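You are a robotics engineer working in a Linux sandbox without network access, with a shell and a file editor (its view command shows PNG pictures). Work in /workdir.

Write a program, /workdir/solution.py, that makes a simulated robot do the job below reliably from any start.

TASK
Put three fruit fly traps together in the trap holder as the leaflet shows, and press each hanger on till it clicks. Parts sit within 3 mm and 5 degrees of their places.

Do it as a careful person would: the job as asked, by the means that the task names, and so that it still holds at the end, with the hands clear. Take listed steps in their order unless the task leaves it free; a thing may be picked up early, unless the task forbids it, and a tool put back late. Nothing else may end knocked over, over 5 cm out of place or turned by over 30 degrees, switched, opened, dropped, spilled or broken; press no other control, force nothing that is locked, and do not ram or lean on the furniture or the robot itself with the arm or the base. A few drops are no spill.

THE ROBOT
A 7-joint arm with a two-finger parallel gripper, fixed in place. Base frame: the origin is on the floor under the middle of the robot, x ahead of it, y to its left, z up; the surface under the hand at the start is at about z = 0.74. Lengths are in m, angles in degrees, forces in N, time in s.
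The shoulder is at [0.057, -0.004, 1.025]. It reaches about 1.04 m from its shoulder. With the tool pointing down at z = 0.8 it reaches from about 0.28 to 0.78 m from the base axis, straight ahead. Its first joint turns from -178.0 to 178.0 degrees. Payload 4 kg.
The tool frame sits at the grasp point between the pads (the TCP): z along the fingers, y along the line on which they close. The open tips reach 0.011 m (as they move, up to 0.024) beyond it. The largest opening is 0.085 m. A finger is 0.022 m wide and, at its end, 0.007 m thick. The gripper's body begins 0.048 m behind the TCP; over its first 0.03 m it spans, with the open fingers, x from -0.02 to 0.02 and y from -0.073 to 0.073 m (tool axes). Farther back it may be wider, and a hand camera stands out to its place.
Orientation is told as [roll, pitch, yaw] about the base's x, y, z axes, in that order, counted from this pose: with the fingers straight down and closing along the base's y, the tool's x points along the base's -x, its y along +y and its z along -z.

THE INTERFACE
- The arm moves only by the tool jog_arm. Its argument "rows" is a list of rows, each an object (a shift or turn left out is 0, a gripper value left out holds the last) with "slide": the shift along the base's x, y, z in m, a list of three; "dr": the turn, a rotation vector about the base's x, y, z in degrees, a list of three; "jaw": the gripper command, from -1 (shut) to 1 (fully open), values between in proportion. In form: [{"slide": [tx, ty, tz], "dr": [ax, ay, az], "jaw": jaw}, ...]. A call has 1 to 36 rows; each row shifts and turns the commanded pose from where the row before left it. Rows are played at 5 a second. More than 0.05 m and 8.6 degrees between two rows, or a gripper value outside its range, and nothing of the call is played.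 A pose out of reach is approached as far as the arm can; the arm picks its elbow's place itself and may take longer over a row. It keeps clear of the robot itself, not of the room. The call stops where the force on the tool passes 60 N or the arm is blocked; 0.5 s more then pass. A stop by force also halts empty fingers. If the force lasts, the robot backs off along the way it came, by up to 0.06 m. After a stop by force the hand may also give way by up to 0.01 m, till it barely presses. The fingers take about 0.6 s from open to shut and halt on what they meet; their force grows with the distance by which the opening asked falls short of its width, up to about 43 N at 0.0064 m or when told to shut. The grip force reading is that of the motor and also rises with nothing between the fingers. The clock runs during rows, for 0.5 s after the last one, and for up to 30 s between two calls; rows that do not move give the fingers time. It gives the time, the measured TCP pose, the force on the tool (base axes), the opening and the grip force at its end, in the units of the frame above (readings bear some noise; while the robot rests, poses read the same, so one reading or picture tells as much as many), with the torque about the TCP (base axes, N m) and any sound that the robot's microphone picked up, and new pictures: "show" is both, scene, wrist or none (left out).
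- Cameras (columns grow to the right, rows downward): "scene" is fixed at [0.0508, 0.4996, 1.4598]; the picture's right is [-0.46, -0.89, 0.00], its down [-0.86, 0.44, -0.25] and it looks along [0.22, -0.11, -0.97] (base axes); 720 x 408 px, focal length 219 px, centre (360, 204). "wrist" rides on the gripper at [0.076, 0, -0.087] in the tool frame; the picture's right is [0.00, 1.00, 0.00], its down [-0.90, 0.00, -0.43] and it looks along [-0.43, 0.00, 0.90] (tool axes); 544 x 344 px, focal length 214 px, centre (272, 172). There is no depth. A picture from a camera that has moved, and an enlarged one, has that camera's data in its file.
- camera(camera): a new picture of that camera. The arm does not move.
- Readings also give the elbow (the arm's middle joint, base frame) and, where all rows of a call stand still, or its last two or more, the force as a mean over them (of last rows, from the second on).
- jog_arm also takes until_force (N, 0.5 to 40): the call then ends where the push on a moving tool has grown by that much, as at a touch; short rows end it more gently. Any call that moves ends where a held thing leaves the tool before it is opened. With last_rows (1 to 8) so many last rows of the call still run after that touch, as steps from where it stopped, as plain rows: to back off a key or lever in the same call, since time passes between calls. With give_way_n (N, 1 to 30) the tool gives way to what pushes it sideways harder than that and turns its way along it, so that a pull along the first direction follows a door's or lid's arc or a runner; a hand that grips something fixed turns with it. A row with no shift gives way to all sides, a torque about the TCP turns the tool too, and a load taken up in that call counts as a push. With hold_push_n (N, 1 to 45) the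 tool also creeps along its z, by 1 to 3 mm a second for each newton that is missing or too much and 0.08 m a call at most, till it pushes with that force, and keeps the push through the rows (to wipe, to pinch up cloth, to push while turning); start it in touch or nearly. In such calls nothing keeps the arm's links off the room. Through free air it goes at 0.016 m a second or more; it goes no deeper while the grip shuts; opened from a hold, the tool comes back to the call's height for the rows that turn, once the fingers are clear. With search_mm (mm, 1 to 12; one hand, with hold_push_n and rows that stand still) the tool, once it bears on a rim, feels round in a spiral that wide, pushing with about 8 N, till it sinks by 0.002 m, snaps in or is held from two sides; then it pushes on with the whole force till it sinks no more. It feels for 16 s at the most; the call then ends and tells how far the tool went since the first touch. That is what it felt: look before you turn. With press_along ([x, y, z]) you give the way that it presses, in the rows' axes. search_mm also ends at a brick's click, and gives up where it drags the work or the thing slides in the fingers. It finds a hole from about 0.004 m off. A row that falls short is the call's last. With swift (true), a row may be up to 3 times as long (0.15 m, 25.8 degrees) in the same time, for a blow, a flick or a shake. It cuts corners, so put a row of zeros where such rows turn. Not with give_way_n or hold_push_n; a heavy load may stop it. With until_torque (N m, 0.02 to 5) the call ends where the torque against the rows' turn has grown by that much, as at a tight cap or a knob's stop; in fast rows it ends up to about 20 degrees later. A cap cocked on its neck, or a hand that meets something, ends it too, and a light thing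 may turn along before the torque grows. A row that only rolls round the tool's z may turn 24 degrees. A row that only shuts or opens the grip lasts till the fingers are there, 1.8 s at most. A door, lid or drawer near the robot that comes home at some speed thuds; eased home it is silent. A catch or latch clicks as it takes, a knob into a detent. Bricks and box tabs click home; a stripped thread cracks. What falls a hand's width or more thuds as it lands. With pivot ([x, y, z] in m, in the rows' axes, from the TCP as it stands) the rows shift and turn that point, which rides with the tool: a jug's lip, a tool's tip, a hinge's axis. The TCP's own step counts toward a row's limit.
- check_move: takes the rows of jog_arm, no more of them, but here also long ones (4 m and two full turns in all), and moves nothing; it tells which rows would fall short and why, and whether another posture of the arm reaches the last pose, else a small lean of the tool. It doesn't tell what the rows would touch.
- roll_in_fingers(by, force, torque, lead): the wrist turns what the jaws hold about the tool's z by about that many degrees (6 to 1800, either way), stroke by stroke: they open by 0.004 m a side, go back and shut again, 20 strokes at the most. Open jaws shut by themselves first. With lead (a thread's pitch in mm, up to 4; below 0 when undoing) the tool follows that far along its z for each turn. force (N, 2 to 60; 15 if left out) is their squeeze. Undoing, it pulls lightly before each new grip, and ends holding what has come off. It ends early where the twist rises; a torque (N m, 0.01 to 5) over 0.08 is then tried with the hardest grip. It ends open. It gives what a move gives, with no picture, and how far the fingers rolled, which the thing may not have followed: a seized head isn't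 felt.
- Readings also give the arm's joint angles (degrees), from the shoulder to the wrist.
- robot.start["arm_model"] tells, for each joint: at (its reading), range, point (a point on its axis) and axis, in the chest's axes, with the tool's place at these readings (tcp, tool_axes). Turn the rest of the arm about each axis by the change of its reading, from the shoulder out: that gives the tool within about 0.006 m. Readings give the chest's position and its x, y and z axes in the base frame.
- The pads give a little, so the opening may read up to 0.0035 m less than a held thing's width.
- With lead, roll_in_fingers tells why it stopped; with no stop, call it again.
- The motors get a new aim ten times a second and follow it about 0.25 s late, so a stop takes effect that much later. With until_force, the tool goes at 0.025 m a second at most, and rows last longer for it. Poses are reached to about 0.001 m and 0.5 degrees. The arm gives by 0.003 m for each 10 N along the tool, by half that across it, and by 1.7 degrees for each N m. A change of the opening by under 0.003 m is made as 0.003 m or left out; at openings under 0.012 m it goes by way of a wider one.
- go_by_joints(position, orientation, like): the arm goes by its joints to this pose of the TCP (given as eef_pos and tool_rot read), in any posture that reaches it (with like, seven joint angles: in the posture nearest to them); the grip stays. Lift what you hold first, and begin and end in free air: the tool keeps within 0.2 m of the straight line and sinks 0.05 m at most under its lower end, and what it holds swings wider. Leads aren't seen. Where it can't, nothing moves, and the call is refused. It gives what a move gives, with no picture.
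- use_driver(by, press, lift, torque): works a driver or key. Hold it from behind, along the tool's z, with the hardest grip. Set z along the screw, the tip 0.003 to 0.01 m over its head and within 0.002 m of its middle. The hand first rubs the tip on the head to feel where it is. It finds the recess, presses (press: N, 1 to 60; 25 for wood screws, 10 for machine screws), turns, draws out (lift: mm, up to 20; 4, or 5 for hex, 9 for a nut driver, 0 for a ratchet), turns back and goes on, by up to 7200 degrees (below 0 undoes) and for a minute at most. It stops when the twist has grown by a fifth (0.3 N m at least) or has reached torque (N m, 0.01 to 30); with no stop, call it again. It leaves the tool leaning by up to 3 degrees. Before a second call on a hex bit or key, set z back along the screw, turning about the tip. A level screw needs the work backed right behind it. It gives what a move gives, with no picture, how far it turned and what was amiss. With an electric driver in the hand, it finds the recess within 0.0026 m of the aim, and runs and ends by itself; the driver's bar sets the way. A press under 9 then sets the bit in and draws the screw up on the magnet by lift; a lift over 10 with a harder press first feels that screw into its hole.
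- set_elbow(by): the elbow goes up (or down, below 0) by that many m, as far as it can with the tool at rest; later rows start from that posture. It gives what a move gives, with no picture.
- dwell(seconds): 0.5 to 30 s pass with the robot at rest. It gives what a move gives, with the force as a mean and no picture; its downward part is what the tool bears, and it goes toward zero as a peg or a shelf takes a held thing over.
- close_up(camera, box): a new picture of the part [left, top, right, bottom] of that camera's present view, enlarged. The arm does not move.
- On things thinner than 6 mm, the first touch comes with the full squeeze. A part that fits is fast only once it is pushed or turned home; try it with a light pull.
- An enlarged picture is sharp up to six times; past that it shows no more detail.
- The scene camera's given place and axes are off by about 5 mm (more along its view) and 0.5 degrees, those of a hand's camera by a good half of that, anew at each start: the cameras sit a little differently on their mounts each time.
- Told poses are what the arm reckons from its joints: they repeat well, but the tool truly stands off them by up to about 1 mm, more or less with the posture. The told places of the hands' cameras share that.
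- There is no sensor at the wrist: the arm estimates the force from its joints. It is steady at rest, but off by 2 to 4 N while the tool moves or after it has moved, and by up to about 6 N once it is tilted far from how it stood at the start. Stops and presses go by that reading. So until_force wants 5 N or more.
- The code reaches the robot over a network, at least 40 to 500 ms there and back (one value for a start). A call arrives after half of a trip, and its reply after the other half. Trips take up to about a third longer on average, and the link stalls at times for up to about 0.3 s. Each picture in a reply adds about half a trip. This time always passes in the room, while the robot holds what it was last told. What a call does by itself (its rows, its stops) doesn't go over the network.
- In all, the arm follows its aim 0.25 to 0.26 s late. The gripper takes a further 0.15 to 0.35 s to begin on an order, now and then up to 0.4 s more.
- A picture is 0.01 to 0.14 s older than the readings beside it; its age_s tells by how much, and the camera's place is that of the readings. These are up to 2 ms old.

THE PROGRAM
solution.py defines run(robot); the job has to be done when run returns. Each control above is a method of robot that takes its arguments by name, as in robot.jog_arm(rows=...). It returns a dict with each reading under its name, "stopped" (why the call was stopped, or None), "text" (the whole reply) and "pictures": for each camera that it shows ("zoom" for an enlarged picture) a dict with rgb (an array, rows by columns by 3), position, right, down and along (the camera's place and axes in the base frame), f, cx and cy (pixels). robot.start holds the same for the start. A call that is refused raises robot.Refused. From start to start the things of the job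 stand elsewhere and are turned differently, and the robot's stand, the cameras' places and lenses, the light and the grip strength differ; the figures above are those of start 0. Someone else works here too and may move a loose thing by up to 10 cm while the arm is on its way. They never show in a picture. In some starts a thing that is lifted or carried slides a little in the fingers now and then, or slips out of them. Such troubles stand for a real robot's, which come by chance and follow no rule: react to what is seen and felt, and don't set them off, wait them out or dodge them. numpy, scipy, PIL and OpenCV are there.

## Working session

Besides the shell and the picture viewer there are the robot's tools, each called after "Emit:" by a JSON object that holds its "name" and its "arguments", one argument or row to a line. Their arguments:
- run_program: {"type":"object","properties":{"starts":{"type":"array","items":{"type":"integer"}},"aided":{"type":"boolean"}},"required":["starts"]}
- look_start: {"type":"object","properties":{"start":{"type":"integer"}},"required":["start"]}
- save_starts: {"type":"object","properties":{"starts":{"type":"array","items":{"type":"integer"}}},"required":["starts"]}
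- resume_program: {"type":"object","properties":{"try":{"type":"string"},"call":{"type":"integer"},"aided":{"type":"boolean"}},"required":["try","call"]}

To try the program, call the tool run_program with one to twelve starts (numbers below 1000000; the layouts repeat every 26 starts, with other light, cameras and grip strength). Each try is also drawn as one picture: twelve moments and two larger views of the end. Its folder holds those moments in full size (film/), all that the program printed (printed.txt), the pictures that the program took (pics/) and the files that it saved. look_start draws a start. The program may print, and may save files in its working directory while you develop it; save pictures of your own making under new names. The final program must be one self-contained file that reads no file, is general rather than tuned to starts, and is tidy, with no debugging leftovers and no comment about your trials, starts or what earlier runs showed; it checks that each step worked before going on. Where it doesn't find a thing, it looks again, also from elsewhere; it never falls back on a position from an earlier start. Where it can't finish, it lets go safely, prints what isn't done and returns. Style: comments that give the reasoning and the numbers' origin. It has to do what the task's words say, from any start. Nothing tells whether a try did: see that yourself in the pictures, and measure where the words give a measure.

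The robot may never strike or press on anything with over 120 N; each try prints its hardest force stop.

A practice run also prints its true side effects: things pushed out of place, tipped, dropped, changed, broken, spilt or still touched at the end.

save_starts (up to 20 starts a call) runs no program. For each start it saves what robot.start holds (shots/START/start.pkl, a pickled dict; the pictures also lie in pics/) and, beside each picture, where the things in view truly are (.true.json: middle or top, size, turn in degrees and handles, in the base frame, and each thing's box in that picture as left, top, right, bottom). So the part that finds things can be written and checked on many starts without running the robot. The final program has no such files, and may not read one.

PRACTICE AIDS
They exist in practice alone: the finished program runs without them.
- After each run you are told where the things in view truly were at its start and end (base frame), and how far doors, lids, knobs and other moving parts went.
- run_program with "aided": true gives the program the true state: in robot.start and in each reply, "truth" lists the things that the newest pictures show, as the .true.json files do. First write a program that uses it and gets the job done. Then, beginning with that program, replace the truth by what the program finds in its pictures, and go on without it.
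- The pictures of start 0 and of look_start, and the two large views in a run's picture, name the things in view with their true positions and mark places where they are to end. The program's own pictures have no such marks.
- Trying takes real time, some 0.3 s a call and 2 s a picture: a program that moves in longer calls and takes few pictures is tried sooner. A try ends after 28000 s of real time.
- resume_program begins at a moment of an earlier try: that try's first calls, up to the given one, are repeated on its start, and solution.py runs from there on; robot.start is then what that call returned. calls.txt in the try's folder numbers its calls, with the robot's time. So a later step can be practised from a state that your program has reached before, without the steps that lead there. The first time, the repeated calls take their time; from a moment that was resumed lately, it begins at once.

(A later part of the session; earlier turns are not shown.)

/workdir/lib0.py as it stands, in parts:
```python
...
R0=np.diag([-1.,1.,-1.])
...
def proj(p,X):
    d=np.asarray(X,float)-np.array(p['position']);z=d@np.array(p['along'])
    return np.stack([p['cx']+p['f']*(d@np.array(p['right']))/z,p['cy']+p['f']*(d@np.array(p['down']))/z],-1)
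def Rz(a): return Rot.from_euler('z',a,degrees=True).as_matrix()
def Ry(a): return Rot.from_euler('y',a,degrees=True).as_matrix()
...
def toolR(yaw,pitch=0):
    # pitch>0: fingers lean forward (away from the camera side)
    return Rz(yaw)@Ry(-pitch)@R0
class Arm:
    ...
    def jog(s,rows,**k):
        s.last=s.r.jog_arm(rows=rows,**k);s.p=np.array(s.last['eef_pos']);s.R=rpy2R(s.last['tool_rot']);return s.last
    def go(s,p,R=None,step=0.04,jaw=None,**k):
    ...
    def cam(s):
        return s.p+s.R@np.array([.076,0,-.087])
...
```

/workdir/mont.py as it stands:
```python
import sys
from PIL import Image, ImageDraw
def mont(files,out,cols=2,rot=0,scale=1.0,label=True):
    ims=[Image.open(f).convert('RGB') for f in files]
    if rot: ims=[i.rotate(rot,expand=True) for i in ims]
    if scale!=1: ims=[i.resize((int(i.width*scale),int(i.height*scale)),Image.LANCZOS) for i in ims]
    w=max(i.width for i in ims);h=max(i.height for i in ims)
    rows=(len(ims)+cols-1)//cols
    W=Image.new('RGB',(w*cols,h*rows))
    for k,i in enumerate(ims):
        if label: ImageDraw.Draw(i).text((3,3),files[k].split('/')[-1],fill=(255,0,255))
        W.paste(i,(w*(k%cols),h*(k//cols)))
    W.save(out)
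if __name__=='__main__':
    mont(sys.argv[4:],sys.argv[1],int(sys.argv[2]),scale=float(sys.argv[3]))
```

View /workdir/m1.png

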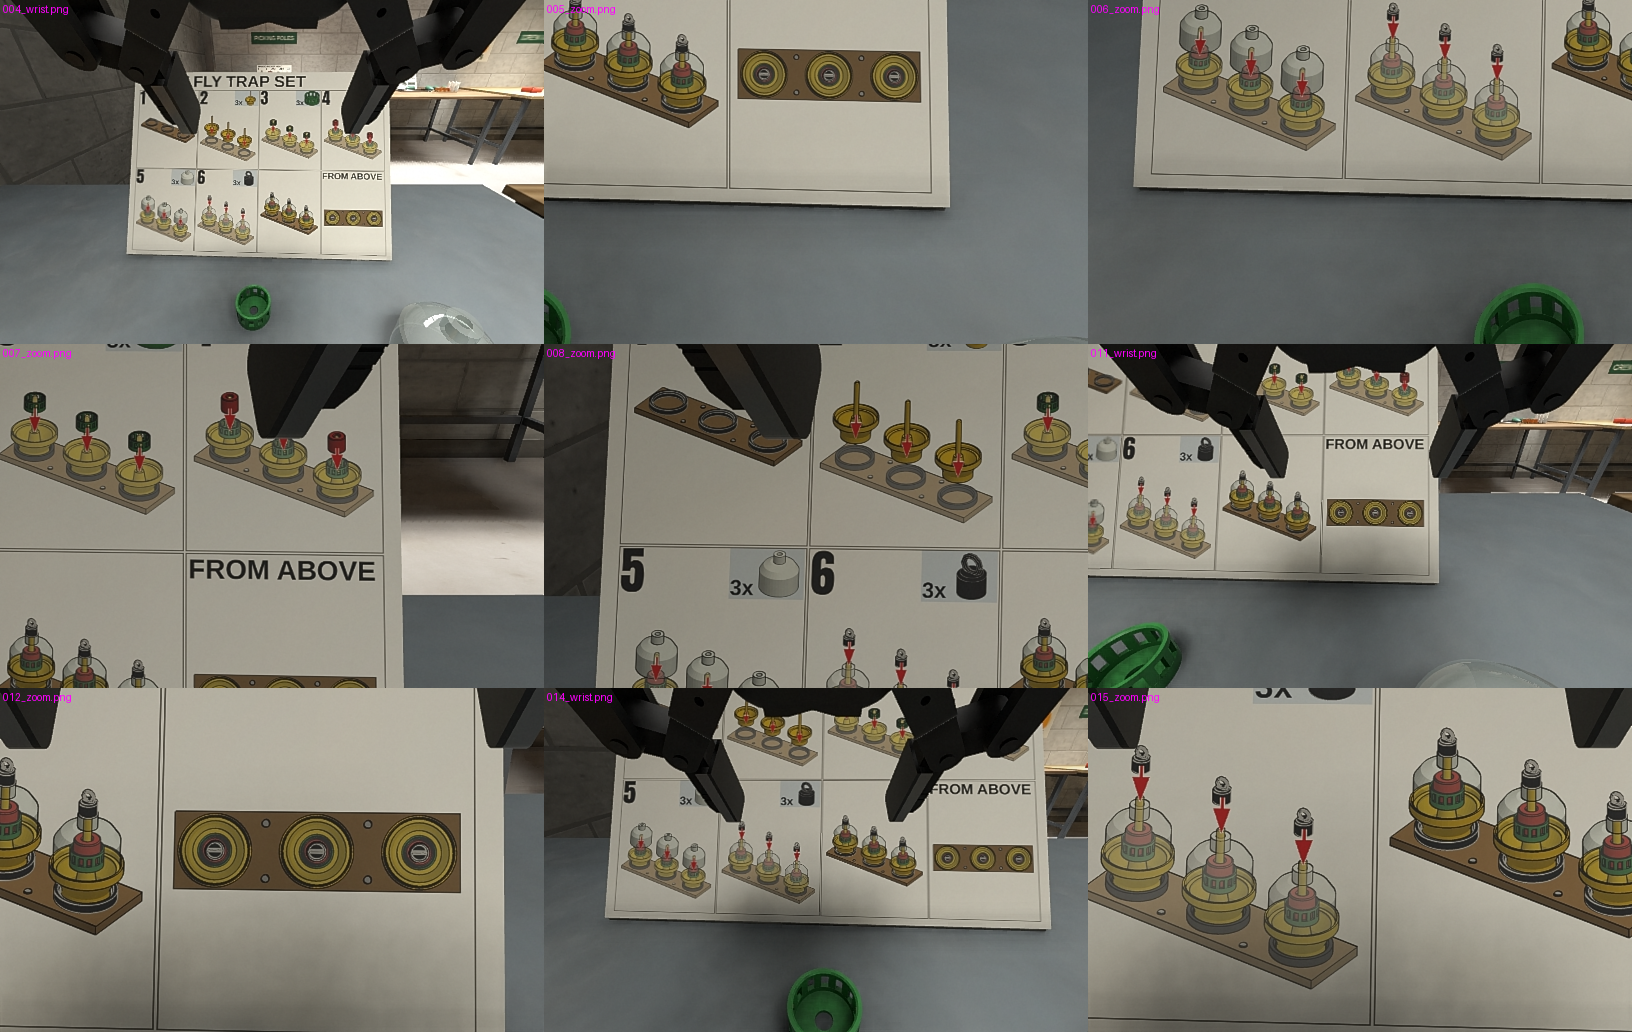

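```bash
cd /workdir; python3 - <<'EOF'
import json,pickle,numpy as np
for i in range(13):
    T=json.load(open(f'shots/{i}/pics/000_scene.true.json'))['things']
    s=pickle.load(open(f'shots/{i}/start.pkl','rb'))
    print(i,len(T),{(t['name'][5:],tuple(t['size']),t['tilt']) for t in T if t['name']!='leaflet'}-{('bowl',(.091,.091,.129),0),('cage',(.042,.042,.023),0),('plug',(.033,.033,.032),0),('dome',(.082,.082,.079),0),('hanger',(.023,.023,.035),90)}, [t for t in T if t['name'][:4] not in('trap','lure')], s['eef_pos'],s['tool_rot'],s['chest position'],s['joint angles'],s['pictures']['scene']['position'],s['pictures']['scene']['f'],s['pictures']['wrist']['f'], min(t['foot_top_z'][0] for t in T))
    r=[np.hypot(t['centre'][0]-.06,t['centre'][1]) for t in T];print('   r',round(min(r),3),round(max(r),3), 'az',np.round(np.degrees([min(np.arctan2(t['centre'][1],t['centre'][0]-.06) for t in T),max(np.arctan2(t['centre'][1],t['centre'][0]-.06) for t in T)])))
EOF
cp lib0.py solution.py; cat >> solution.py <<'EOF'
def zoom(robot,a,X,half):
    c=a.cam();d=np.array(X)-c;R=a.R
    al=R@np.array([-.432,0,.902]);ri=R@np.array([0,1,0]);dn=R@np.array([-.902,0,-.432])
    z=d@al;u=272+214*(d@ri)/z;v=172+214*(d@dn)/z;h=214*half/z;w=h*544/344
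    return robot.close_up(camera='wrist',box=[int(max(0,u-w)),int(max(0,v-h)),int(min(544,u+w)),int(min(344,v+h))])
def run(robot):
    a=Arm(robot)
    a.go([.1,.45,1.0],toolR(70))
    for X,yaw,pit,dist,half in [([.127,.497,.804],80,0,.25,.08),([.127,.497,.804],80,30,.22,.08),([.127,.497,.79],80,55,.25,.08),([.291,.424,.756],50,45,.2,.03),([.32,.245,.751],30,0,.16,.03),([.378,.202,.751],-20,40,.2,.03),([.37,.305,.751],60,0,.16,.03),([.37,.305,.751],27,30,.17,.03),([.494,.277,.751],-20,25,.16,.03),([.603,.065,.779],0,0,.22,.06),([.603,.065,.779],-10,50,.25,.06)]:
        a.go(a.p*[1,1,0]+[0,0,1.0])
        R=toolR(yaw,pit);p=np.array(X)-R@np.array([-.432,0,.902])*dist-R@np.array([.076,0,-.087])
        a.go([p[0],p[1],1.0],R)
        r=a.go(p,R);print(r['eef_pos'],r['tool_rot'],r['joint angles'],np.round(p,3))
        zoom(robot,a,X,half)
EOF
```

```text
0 15 set() [] [0.4563, 0.0578, 1.0778] [0.1, -0.1, 0.0] [-0.0001, 0.0001, 1.0247] [-34.9, 22.6, -63.0, 85.2, 20.1, 84.4, 151.8] [0.0508 0.4996 1.4598] 218.8 213.5 0.74
   r 0.423 0.771 az [ 2. 97.]
1 15 set() [] [0.0253, 0.4593, 0.9857] [0.0, 0.0, 0.1] [0.0001, -0.0001, 1.0248] [93.2, 23.6, -1.4, 88.0, 0.6, 68.5, 85.4] [0.3997 0.6497 1.4598] 218.8 213.5 0.74
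   r 0.357 0.825 az [ 2. 82.]
2 16 set() [{'name': 'leaflet', 'centre': [0.641, 0.601, 0.873], 'size': [0.42, 0.193, 0.265], 'yaw': -41.0, 'tilt': 0, 'foot_top_z': [0.74, 1.005], 'box': [116, 299, 368, 408]}] [0.4738, 0.2693, 1.0312] [0.0, 0.0, 0.1] [0.0001, 0.0001, 1.0247] [22.2, 27.5, -17.7, 74.6, 8.2, 79.2, 140.4] [0.3992 0.6492 1.4599] 244.7 213.5 0.74
   r 0.367 0.836 az [13. 83.]
3 15 set() [] [-0.0737, 0.4624, 0.9895] [0.1, 0.1, 0.2] [-0.0002, 0.0001, 1.0249] [95.9, 27.0, -15.6, 83.0, 7.4, 70.9, 67.8] [0.0513 0.5009 1.4601] 218.8 213.5 0.74
   r 0.412 0.853 az [16. 90.]
4 15 set() [] [0.54, -0.0611, 0.9833] [0.0, 0.0, 0.0] [-0.0, -0.0, 1.0247] [18.7, 30.2, 42.0, 84.6, -20.6, 73.1, -154.5] [0.0526 0.5008 1.3009] 218.8 213.5 0.735
   r 0.32 0.827 az [ 5. 76.]
5 15 set() [] [0.2606, 0.3788, 1.0577] [0.0, 0.0, 0.0] [0.0001, 0.0001, 1.025] [60.8, 16.7, -1.5, 84.5, 0.4, 78.9, 117.6] [0.3991 0.649  1.3   ] 218.8 213.5 0.74
   r 0.339 0.724 az [ 9. 86.]
6 15 set() [] [0.4193, 0.2175, 1.0784] [0.1, 0.0, 0.0] [0.0, 0.0, 1.0247] [8.3, 17.7, -31.8, 82.1, 9.3, 82.7, 140.0] [ 0.4021 -0.6486  1.4608] 243.3 213.5 0.74
   r 0.26 0.711 az [-44.  50.]
7 16 set() [{'name': 'leaflet', 'centre': [0.662, 0.531, 0.873], 'size': [0.42, 0.193, 0.265], 'yaw': -51.0, 'tilt': 0, 'foot_top_z': [0.74, 1.005], 'box': [469, 56, 644, 213]}] [0.3184, 0.3337, 0.9985] [0.1, 0.0, 0.0] [0.0002, -0.0001, 1.0248] [48.1, 18.2, -5.2, 93.7, 1.7, 68.1, 126.3] [ 0.3992 -0.4976  1.4602] 339.5 213.5 0.74
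   r 0.306 0.803 az [-1. 90.]
8 15 set() [] [0.4907, 0.0904, 1.0118] [0.1, -0.1, 0.0] [0.0, -0.0, 1.0249] [-21.7, 28.0, -51.7, 87.6, 22.4, 75.2, 147.6] [0.3988 0.6489 1.4601] 270.4 213.5 0.74
   r 0.358 0.807 az [ 5. 99.]
9 15 set() [] [0.1742, 0.4254, 0.9958] [0.0, 0.0, 0.1] [0.0, 0.0, 1.0249] [72.2, 20.6, -3.6, 90.6, 1.4, 68.8, 104.0] [0.3988 0.6492 1.4601] 247.0 213.5 0.74
   r 0.411 0.73 az [10. 92.]
10 15 set() [] [0.359, -0.2871, 1.0864] [0.0, -0.2, -0.1] [0.0001, 0.0, 1.0248] [-41.7, 13.9, 3.3, 82.8, -0.9, 83.2, -135.1] [ 0.0522 -0.4983  1.3011] 338.0 213.5 0.738
   r 0.306 0.73 az [-50.  40.]
11 15 set() [] [0.308, 0.3784, 1.0067] [0.1, 0.0, 0.0] [0.0002, 0.0, 1.0248] [54.4, 21.6, -3.1, 87.0, 1.2, 71.4, 122.3] [0.4    0.6493 1.4598] 261.6 213.5 0.74
   r 0.396 0.751 az [ 5. 95.]
12 15 set() [] [0.3068, -0.3297, 1.0203] [0.0, 0.0, 0.0] [0.0002, -0.0001, 1.025] [-53.1, 15.7, 0.3, 92.9, -0.1, 71.5, -126.5] [0.399  0.4977 1.3007] 265.2 213.5 0.74
   r 0.218 0.706 az [-53.  48.]
```

Emit:
{"name": "run_program", "arguments": {
  "starts": [1]
}}

```text
start 1: the program ran to its end; ended at 85 s after 45 calls; force stops 0; side effects: none; picture: runs/005_start1/film.png
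truly, at the start (base frame, m): trap bowl middle [0.301, 0.789, 0.804], turned 61.0 degrees; lure cage middle [0.378, 0.202, 0.751], turned 149.0 degrees; lure plug middle [0.291, 0.424, 0.756], turned -44.0 degrees; trap dome middle [0.699, 0.285, 0.779], turned -76.0 degrees; trap bowl middle [0.313, 0.573, 0.804], turned 175.0 degrees; lure cage middle [0.32, 0.245, 0.751], turned -135.0 degrees; lure plug middle [0.304, 0.356, 0.756], turned 15.0 degrees; trap dome middle [0.752, 0.024, 0.779], turned -14.0 degrees; trap bowl middle [0.127, 0.497, 0.804], turned -111.0 degrees; lure cage middle [0.604, 0.456, 0.751], turned -93.0 degrees; lure plug middle [0.489, 0.131, 0.756], turned -127.0 degrees; trap dome middle [0.603, 0.065, 0.779], turned 52.0 degrees; trap hanger middle [0.494, 0.277, 0.751], turned -28.0 degrees; trap hanger middle [0.544, 0.204, 0.751], turned -153.0 degrees; trap hanger middle [0.37, 0.305, 0.751], turned -153.0 degrees
truly, at the end (base frame, m): trap bowl middle [0.301, 0.789, 0.804], turned 61.0 degrees; lure cage middle [0.378, 0.202, 0.751], turned 149.0 degrees; lure plug middle [0.291, 0.424, 0.756], turned -44.0 degrees; trap dome middle [0.699, 0.285, 0.779], turned -76.0 degrees; trap bowl middle [0.313, 0.573, 0.804], turned 175.0 degrees; lure cage middle [0.32, 0.245, 0.751], turned -135.0 degrees; lure plug middle [0.304, 0.356, 0.756], turned 15.0 degrees; trap dome middle [0.752, 0.024, 0.779], turned -14.0 degrees; trap bowl middle [0.127, 0.497, 0.804], turned -111.0 degrees; lure cage middle [0.604, 0.456, 0.751], turned -93.0 degrees; lure plug middle [0.489, 0.131, 0.756], turned -127.0 degrees; trap dome middle [0.603, 0.065, 0.779], turned 52.0 degrees; trap hanger middle [0.431, 0.308, 0.752], turned -118.0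 degrees; trap hanger middle [0.544, 0.204, 0.751], turned -153.0 degrees; trap hanger middle [0.37, 0.305, 0.751], turned -153.0 degrees
[0.1218, 0.4658, 0.9426] [0.0, 0.0, 79.9] [71.5, 28.4, -16.3, 90.2, 8.6, 62.7, 170.0] [0.121 0.465 0.943]
[0.1137, 0.4259, 0.8904] [0.0, -30.0, 79.8] [88.2, 15.8, 4.8, 133.7, 51.8, 0.9, 124.3] [0.114 0.426 0.891]
[0.1065, 0.3832, 0.998] [-0.1, -48.4, 80.0] [42.3, -7.6, -38.8, 145.2, 17.8, -8.1, 158.2] [0.104 0.367 0.843]
[0.2443, 0.3692, 0.9147] [-0.3, -44.6, 50.3] [23.2, 47.7, -86.1, 145.0, 108.1, 76.7, 52.8] [0.244 0.368 0.815]
[0.3258, 0.2487, 0.8084] [-0.1, 0.0, 30.2] [-3.1, 69.3, -87.0, 119.0, 73.1, 77.8, 96.7] [0.326 0.248 0.808]
[0.3133, 0.2252, 0.8158] [-0.3, -39.9, -19.8] [39.8, 52.3, -54.3, 132.8, 81.4, 80.9, 3.8] [0.314 0.225 0.816]
[0.3738, 0.3107, 0.8079] [-0.1, 0.0, 59.9] [3.2, 73.1, -86.2, 104.3, 74.5, 82.5, 134.0] [0.373 0.311 0.808]
[0.3416, 0.2918, 0.81] [0.0, -30.1, 27.0] [11.7, 56.7, -70.4, 138.8, 108.5, 69.3, 51.5] [0.342 0.291 0.81 ]
[0.4774, 0.2838, 0.8063] [0.2, -25.1, -20.0] [12.7, 57.1, -59.4, 105.8, 83.6, 70.6, 49.4] [0.477 0.283 0.806]
[0.5846, 0.0652, 0.8902] [-0.1, 0.0, -0.1] [-27.1, 63.7, -80.9, 81.1, 62.7, 85.9, 129.0] [0.584 0.065 0.89 ]
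[0.4796, 0.0873, 0.8831] [0.0, -49.9, -10.1] [-13.2, 69.1, -85.9, 145.1, 112.6, 109.7, 40.4] [0.478 0.087 0.844]
```

```bash
cd /workdir; python3 - <<'EOF'
import json
for i in range(13):
    T=json.load(open(f'shots/{i}/pics/000_scene.true.json'))['things']
    print(i,[(t['centre'],t['yaw'],t['tilt'],t['foot_top_z']) for t in T if 'hanger' in t['name']], {t['foot_top_z'][0] for t in T if 'hanger' not in t['name']})
from mont import mont
import glob
mont(sorted(glob.glob('runs/005_start1/pics/*zoom.png')),'m1.png',3,rot=180)
EOF
```

```text
0 [([0.55, 0.134, 0.751], -97.0, 90, [0.74, 0.763]), ([0.223, 0.395, 0.751], 77.0, 90, [0.74, 0.763]), ([0.69, 0.181, 0.751], -16.0, 90, [0.74, 0.763])] {0.74}
1 [([0.494, 0.277, 0.751], -28.0, 90, [0.74, 0.763]), ([0.544, 0.204, 0.751], -153.0, 90, [0.74, 0.763]), ([0.37, 0.305, 0.751], -153.0, 90, [0.74, 0.763])] {0.74}
2 [([0.603, 0.328, 0.751], 14.0, 90, [0.74, 0.763]), ([0.292, 0.284, 0.751], -29.0, 90, [0.74, 0.763]), ([0.579, 0.44, 0.751], 126.0, 90, [0.74, 0.763])] {0.74}
3 [([0.535, 0.536, 0.751], 174.0, 90, [0.74, 0.763]), ([0.439, 0.407, 0.751], -30.0, 90, [0.74, 0.763]), ([0.611, 0.404, 0.751], 167.0, 90, [0.74, 0.763])] {0.74}
4 [([0.596, 0.334, 0.751], -51.0, 90, [0.74, 0.763]), ([0.31, 0.2, 0.751], -123.0, 90, [0.74, 0.763]), ([0.394, 0.344, 0.751], -140.0, 90, [0.735, 0.768])] {0.74}
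5 [([0.293, 0.408, 0.751], -146.0, 90, [0.74, 0.763]), ([0.44, 0.272, 0.751], -16.0, 90, [0.74, 0.763]), ([0.435, 0.062, 0.751], 88.0, 90, [0.74, 0.763])] {0.74}
6 [([0.644, -0.081, 0.751], -145.0, 90, [0.74, 0.763]), ([0.301, -0.234, 0.751], -146.0, 90, [0.74, 0.763]), ([0.392, -0.133, 0.751], -172.0, 90, [0.74, 0.763])] {0.74}
7 [([0.478, 0.486, 0.751], 169.0, 90, [0.74, 0.763]), ([0.33, 0.175, 0.751], -48.0, 90, [0.74, 0.763]), ([0.271, 0.221, 0.751], -40.0, 90, [0.74, 0.763])] {0.74}
8 [([0.474, 0.454, 0.751], -153.0, 90, [0.74, 0.763]), ([0.488, 0.486, 0.751], -82.0, 90, [0.74, 0.763]), ([0.194, 0.458, 0.751], 10.0, 90, [0.74, 0.763])] {0.74}
9 [([0.576, 0.486, 0.751], 17.0, 90, [0.74, 0.763]), ([0.319, 0.453, 0.751], 100.0, 90, [0.74, 0.763]), ([0.261, 0.5, 0.751], -140.0, 90, [0.74, 0.763])] {0.74}
10 [([0.603, -0.077, 0.752], 64.0, 90, [0.738, 0.765]), ([0.365, -0.109, 0.751], -34.0, 90, [0.74, 0.763]), ([0.658, -0.418, 0.751], 115.0, 90, [0.74, 0.763])] {0.74}
11 [([0.303, 0.45, 0.751], 155.0, 90, [0.74, 0.763]), ([0.542, 0.177, 0.751], -99.0, 90, [0.74, 0.763]), ([0.544, 0.523, 0.751], -88.0, 90, [0.74, 0.763])] {0.74}
12 [([0.442, -0.269, 0.751], -94.0, 90, [0.74, 0.763]), ([0.406, 0.018, 0.751], -83.0, 90, [0.74, 0.763]), ([0.69, -0.065, 0.751], -94.0, 90, [0.74, 0.763])] {0.74}
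```

View /workdir/m1.png

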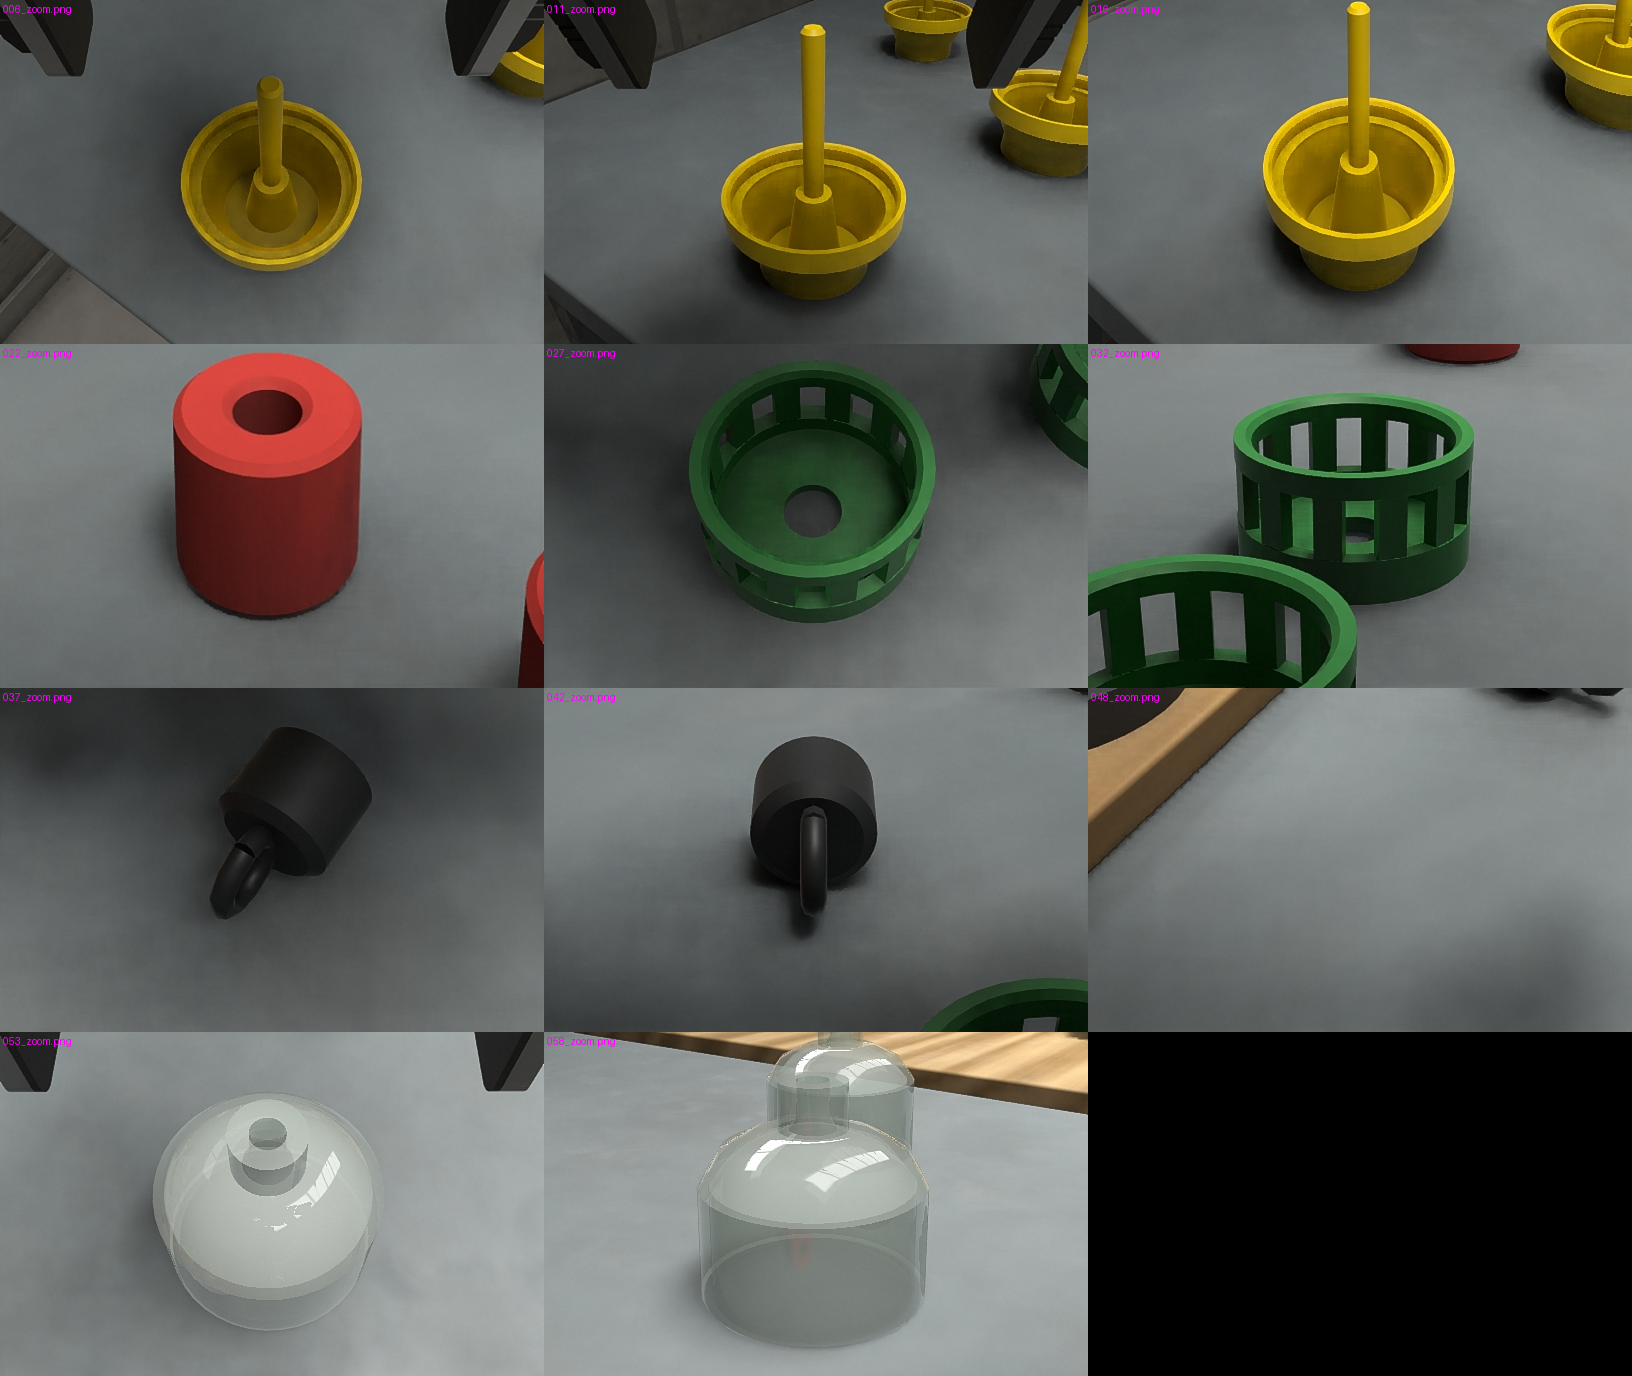

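```bash
cd /workdir; cp lib0.py solution.py; cat >> solution.py <<'EOF'
import pickle
def zoom(robot,a,X,half):
    c=a.cam();d=np.array(X)-c;R=a.R
    al=R@np.array([-.432,0,.902]);ri=R@np.array([0,1,0]);dn=R@np.array([-.902,0,-.432])
    z=d@al;u=272+214*(d@ri)/z;v=172+214*(d@dn)/z;h=214*half/z;w=h*544/344
    return robot.close_up(camera='wrist',box=[int(max(0,u-w)),int(max(0,v-h)),int(min(544,u+w)),int(min(344,v+h))])
def run(robot):
    a=Arm(robot);log=[]
    a.go([.2,.42,1.05],toolR(-30))
    H=np.array([.481,.416,.76])
    for yaw,pit,dist in [(-45,0,.33),(-90,0,.25),(-135,0,.25),(-135,-25,.3),(-135,15,.35),(-180,0,.25),(-225,0,.33),(-280,0,.25)]:
        R=toolR(yaw,pit);p=H-R@np.array([-.3,0,.95])*dist-R@np.array([.076,0,-.087])
        r=a.go(p,R);r=a.jog([{},{}]);print(r['eef_pos'],r['tool_rot'],r['joint angles'],np.round(p,3))
        log.append(robot.camera(camera='wrist'))
        log.append(zoom(robot,a,H,.075))
    # the hand seen from the scene camera
    a.go([.45,.3,1.1],toolR(-200))
    for R in [Rz(45)@Ry(-80)@Rz(90)@R0,Rz(45)@Ry(-80)@Rz(180)@R0]:
        r=a.go([.55,.55,1.15],R);print(r['eef_pos'],r['tool_rot'],r['joint angles'])
        for j in (1,-1):
            a.jog([{'jaw':j}]*6)
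            sc=robot.start['pictures']['scene'];u,v=proj(sc,a.p-a.R[:,2]*.12)
            log.append(robot.close_up(camera='scene',box=[int(max(0,u-150)),int(max(0,v-140)),int(u+150),int(min(408,v+100))]))
    for j in (-1,-.75,-.5,-.25,0,.25,.5,.75,1):
        r=a.jog([{'jaw':j}]*4,show='wrist');print(j,r['opening'],r['grip_force']);log.append(r)
    print(r['text'])
    print(robot.check_move(rows=[{'slide':[.6,0,0]},{'slide':[-.6,0,0]}]))
    print(robot.check_move(rows=[{'slide':[-.1,0,0]}]))
    pickle.dump(log,open('log.pkl','wb'))
EOF
```

```text
(no output)
```

Emit:
{"name": "run_program", "arguments": {
  "starts": [1]
}}

```text
start 1: the program ran to its end; ended at 91 s after 55 calls; force stops 0; side effects: none; picture: runs/006_start1/film.png
truly, at the start (base frame, m): trap bowl middle [0.301, 0.789, 0.804], turned 61.0 degrees; lure cage middle [0.378, 0.202, 0.751], turned 149.0 degrees; lure plug middle [0.291, 0.424, 0.756], turned -44.0 degrees; trap dome middle [0.699, 0.285, 0.779], turned -76.0 degrees; trap bowl middle [0.313, 0.573, 0.804], turned 175.0 degrees; lure cage middle [0.32, 0.245, 0.751], turned -135.0 degrees; lure plug middle [0.304, 0.356, 0.756], turned 15.0 degrees; trap dome middle [0.752, 0.024, 0.779], turned -14.0 degrees; trap bowl middle [0.127, 0.497, 0.804], turned -111.0 degrees; lure cage middle [0.604, 0.456, 0.751], turned -93.0 degrees; lure plug middle [0.489, 0.131, 0.756], turned -127.0 degrees; trap dome middle [0.603, 0.065, 0.779], turned 52.0 degrees; trap hanger middle [0.494, 0.277, 0.751], turned -28.0 degrees; trap hanger middle [0.544, 0.204, 0.751], turned -153.0 degrees; trap hanger middle [0.37, 0.305, 0.751], turned -153.0 degrees
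truly, at the end (base frame, m): trap bowl middle [0.301, 0.789, 0.804], turned 61.0 degrees; lure cage middle [0.378, 0.202, 0.751], turned 149.0 degrees; lure plug middle [0.291, 0.424, 0.756], turned -44.0 degrees; trap dome middle [0.699, 0.285, 0.779], turned -76.0 degrees; trap bowl middle [0.313, 0.573, 0.804], turned 175.0 degrees; lure cage middle [0.32, 0.245, 0.751], turned -135.0 degrees; lure plug middle [0.304, 0.356, 0.756], turned 15.0 degrees; trap dome middle [0.752, 0.024, 0.779], turned -14.0 degrees; trap bowl middle [0.127, 0.497, 0.804], turned -111.0 degrees; lure cage middle [0.604, 0.456, 0.751], turned -93.0 degrees; trap dome middle [0.603, 0.065, 0.779], turned 52.0 degrees; trap hanger middle [0.494, 0.277, 0.751], turned -28.0 degrees; trap hanger middle [0.37, 0.305, 0.751], turned -153.0 degrees; leaflet middle [0.73, 0.581, 0.873], turned -47.0 degrees
[0.4649, 0.4323, 0.9867] [0.3, 0.0, -45.0] [53.5, 41.8, 15.3, 56.7, -10.2, 82.4, 94.3] [0.465 0.432 0.987]
[0.481, 0.4146, 0.9105] [-0.2, -0.1, -90.0] [56.2, 45.7, 24.8, 65.5, -18.3, 72.7, 57.3] [0.481 0.415 0.911]
[0.4802, 0.4156, 0.9104] [-0.1, 0.3, -135.2] [61.1, 47.0, 35.3, 66.4, -26.3, 73.9, 17.2] [0.48  0.415 0.911]
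[0.4303, 0.366, 0.9454] [0.4, 24.9, -134.9] [71.0, 21.9, 35.2, 109.2, -28.5, 30.2, 26.4] [0.431 0.366 0.945]
[0.5226, 0.4565, 0.9799] [-0.2, -6.8, -134.9] [45.3, 67.7, 36.2, 2.3, -35.7, 117.3, 1.2] [0.546 0.481 0.99 ]
[0.4803, 0.4152, 0.9104] [0.1, -0.2, -179.9] [68.1, 52.1, 53.9, 66.1, -40.3, 80.2, -19.5] [0.48  0.416 0.911]
[0.4963, 0.4, 0.9864] [0.3, 0.4, 134.8] [66.7, 51.2, 63.7, 56.9, -43.9, 93.1, -63.2] [0.497 0.4   0.987]
[0.4811, 0.4167, 0.9108] [-0.2, -0.1, 80.1] [73.0, 58.4, 71.0, 66.6, -53.7, 87.1, -112.7] [0.481 0.417 0.911]
[0.55, 0.5493, 1.1502] [-79.8, 0.0, 134.9] [92.2, 40.0, 66.7, 103.9, -150.2, 35.5, 30.1]
[0.55, 0.551, 1.1504] [-0.6, 80.0, -135.8] [97.7, 63.0, 97.1, 103.8, -139.7, 53.4, 82.4]
-1 0.0 26.9
-0.75 0.0109 0.1
-0.5 0.0207 0.0
-0.25 0.032 0.0
0 0.0428 0.1
0.25 0.0529 0.1
0.5 0.0639 0.1
0.75 0.0748 0.1
1 0.0848 0.0
time_s: 89.8
eef_pos: [0.5499, 0.5511, 1.1503]
tool_rot: [-0.2, 80.0, -135.4]
force: [3.7, -0.3, -2.3]
mean force: [3.6, -0.37, -2.16]
moment: [0.1, 0.07, 0.26]
opening: 0.0848
grip_force: 0.0
joint angles: [97.7, 63.1, 97.2, 103.8, -139.7, 53.3, 82.4]
elbow: [0.0221, 0.3759, 1.2101]
joints allow a turn about the tool's z of: [340.0, -170.0]
chest position: [0.0001, -0.0001, 1.0248]
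chest axes: [[1.0, 0.0, 0.0], [0.0, 1.0, 0.0], [0.0, 0.0, 1.0]]
{'stopped': None, 'text': 'would fall short: row 1, 2 (row 1: joint 4 at its end (1 is at the shoulder); short by 0.245 m and 0.0 degrees; another posture of the arm reaches the last pose)', 'would fall short': 'row 1, 2 (row 1: joint 4 at its end (1 is at the shoulder); short by 0.245 m and 0.0 degrees; another posture of the arm reaches the last pose)', 'pictures': {}}
{'stopped': None, 'text': 'every row is in reach', 'every row is in reach': '', 'pictures': {}}
```

```bash
cd /workdir; ls runs/006_start1; python3 - <<'EOF'
import pickle,numpy as np
from PIL import Image
from mont import mont
L=pickle.load(open('runs/006_start1/log.pkl','rb'))
print([ (list(l['pictures']),list(l.keys())[:5]) for l in L[:2]])
import os;os.makedirs('t',exist_ok=True)
fs=[]
for i in [0,1,5,7,16,17,18,19,20,23]:
    p=list(L[i]['pictures'].values())[0];Image.fromarray(p['rgb']).save(f't/{i}.png');fs.append(f't/{i}.png');print(i,p['rgb'].shape,p['f'])
mont(fs,'m1.png',3)
EOF
```

```text
calls.txt
film
film.png
log.pkl
pics
printed.txt
solution.py
[(['wrist'], ['stopped', 'text', 'taken', 'pictures']), (['zoom'], ['stopped', 'text', '3.49 times; it has an f, cx and cy of its own', 'pictures'])]
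0 (344, 544, 3) 213.5
1 (344, 544, 3) 744.7
5 (344, 544, 3) 563.9
7 (344, 544, 3) 675.4
16 (408, 720, 3) 371.9
17 (408, 720, 3) 371.9
18 (408, 720, 3) 371.9
19 (408, 720, 3) 371.9
20 (344, 544, 3) 213.5
23 (344, 544, 3) 213.5
```

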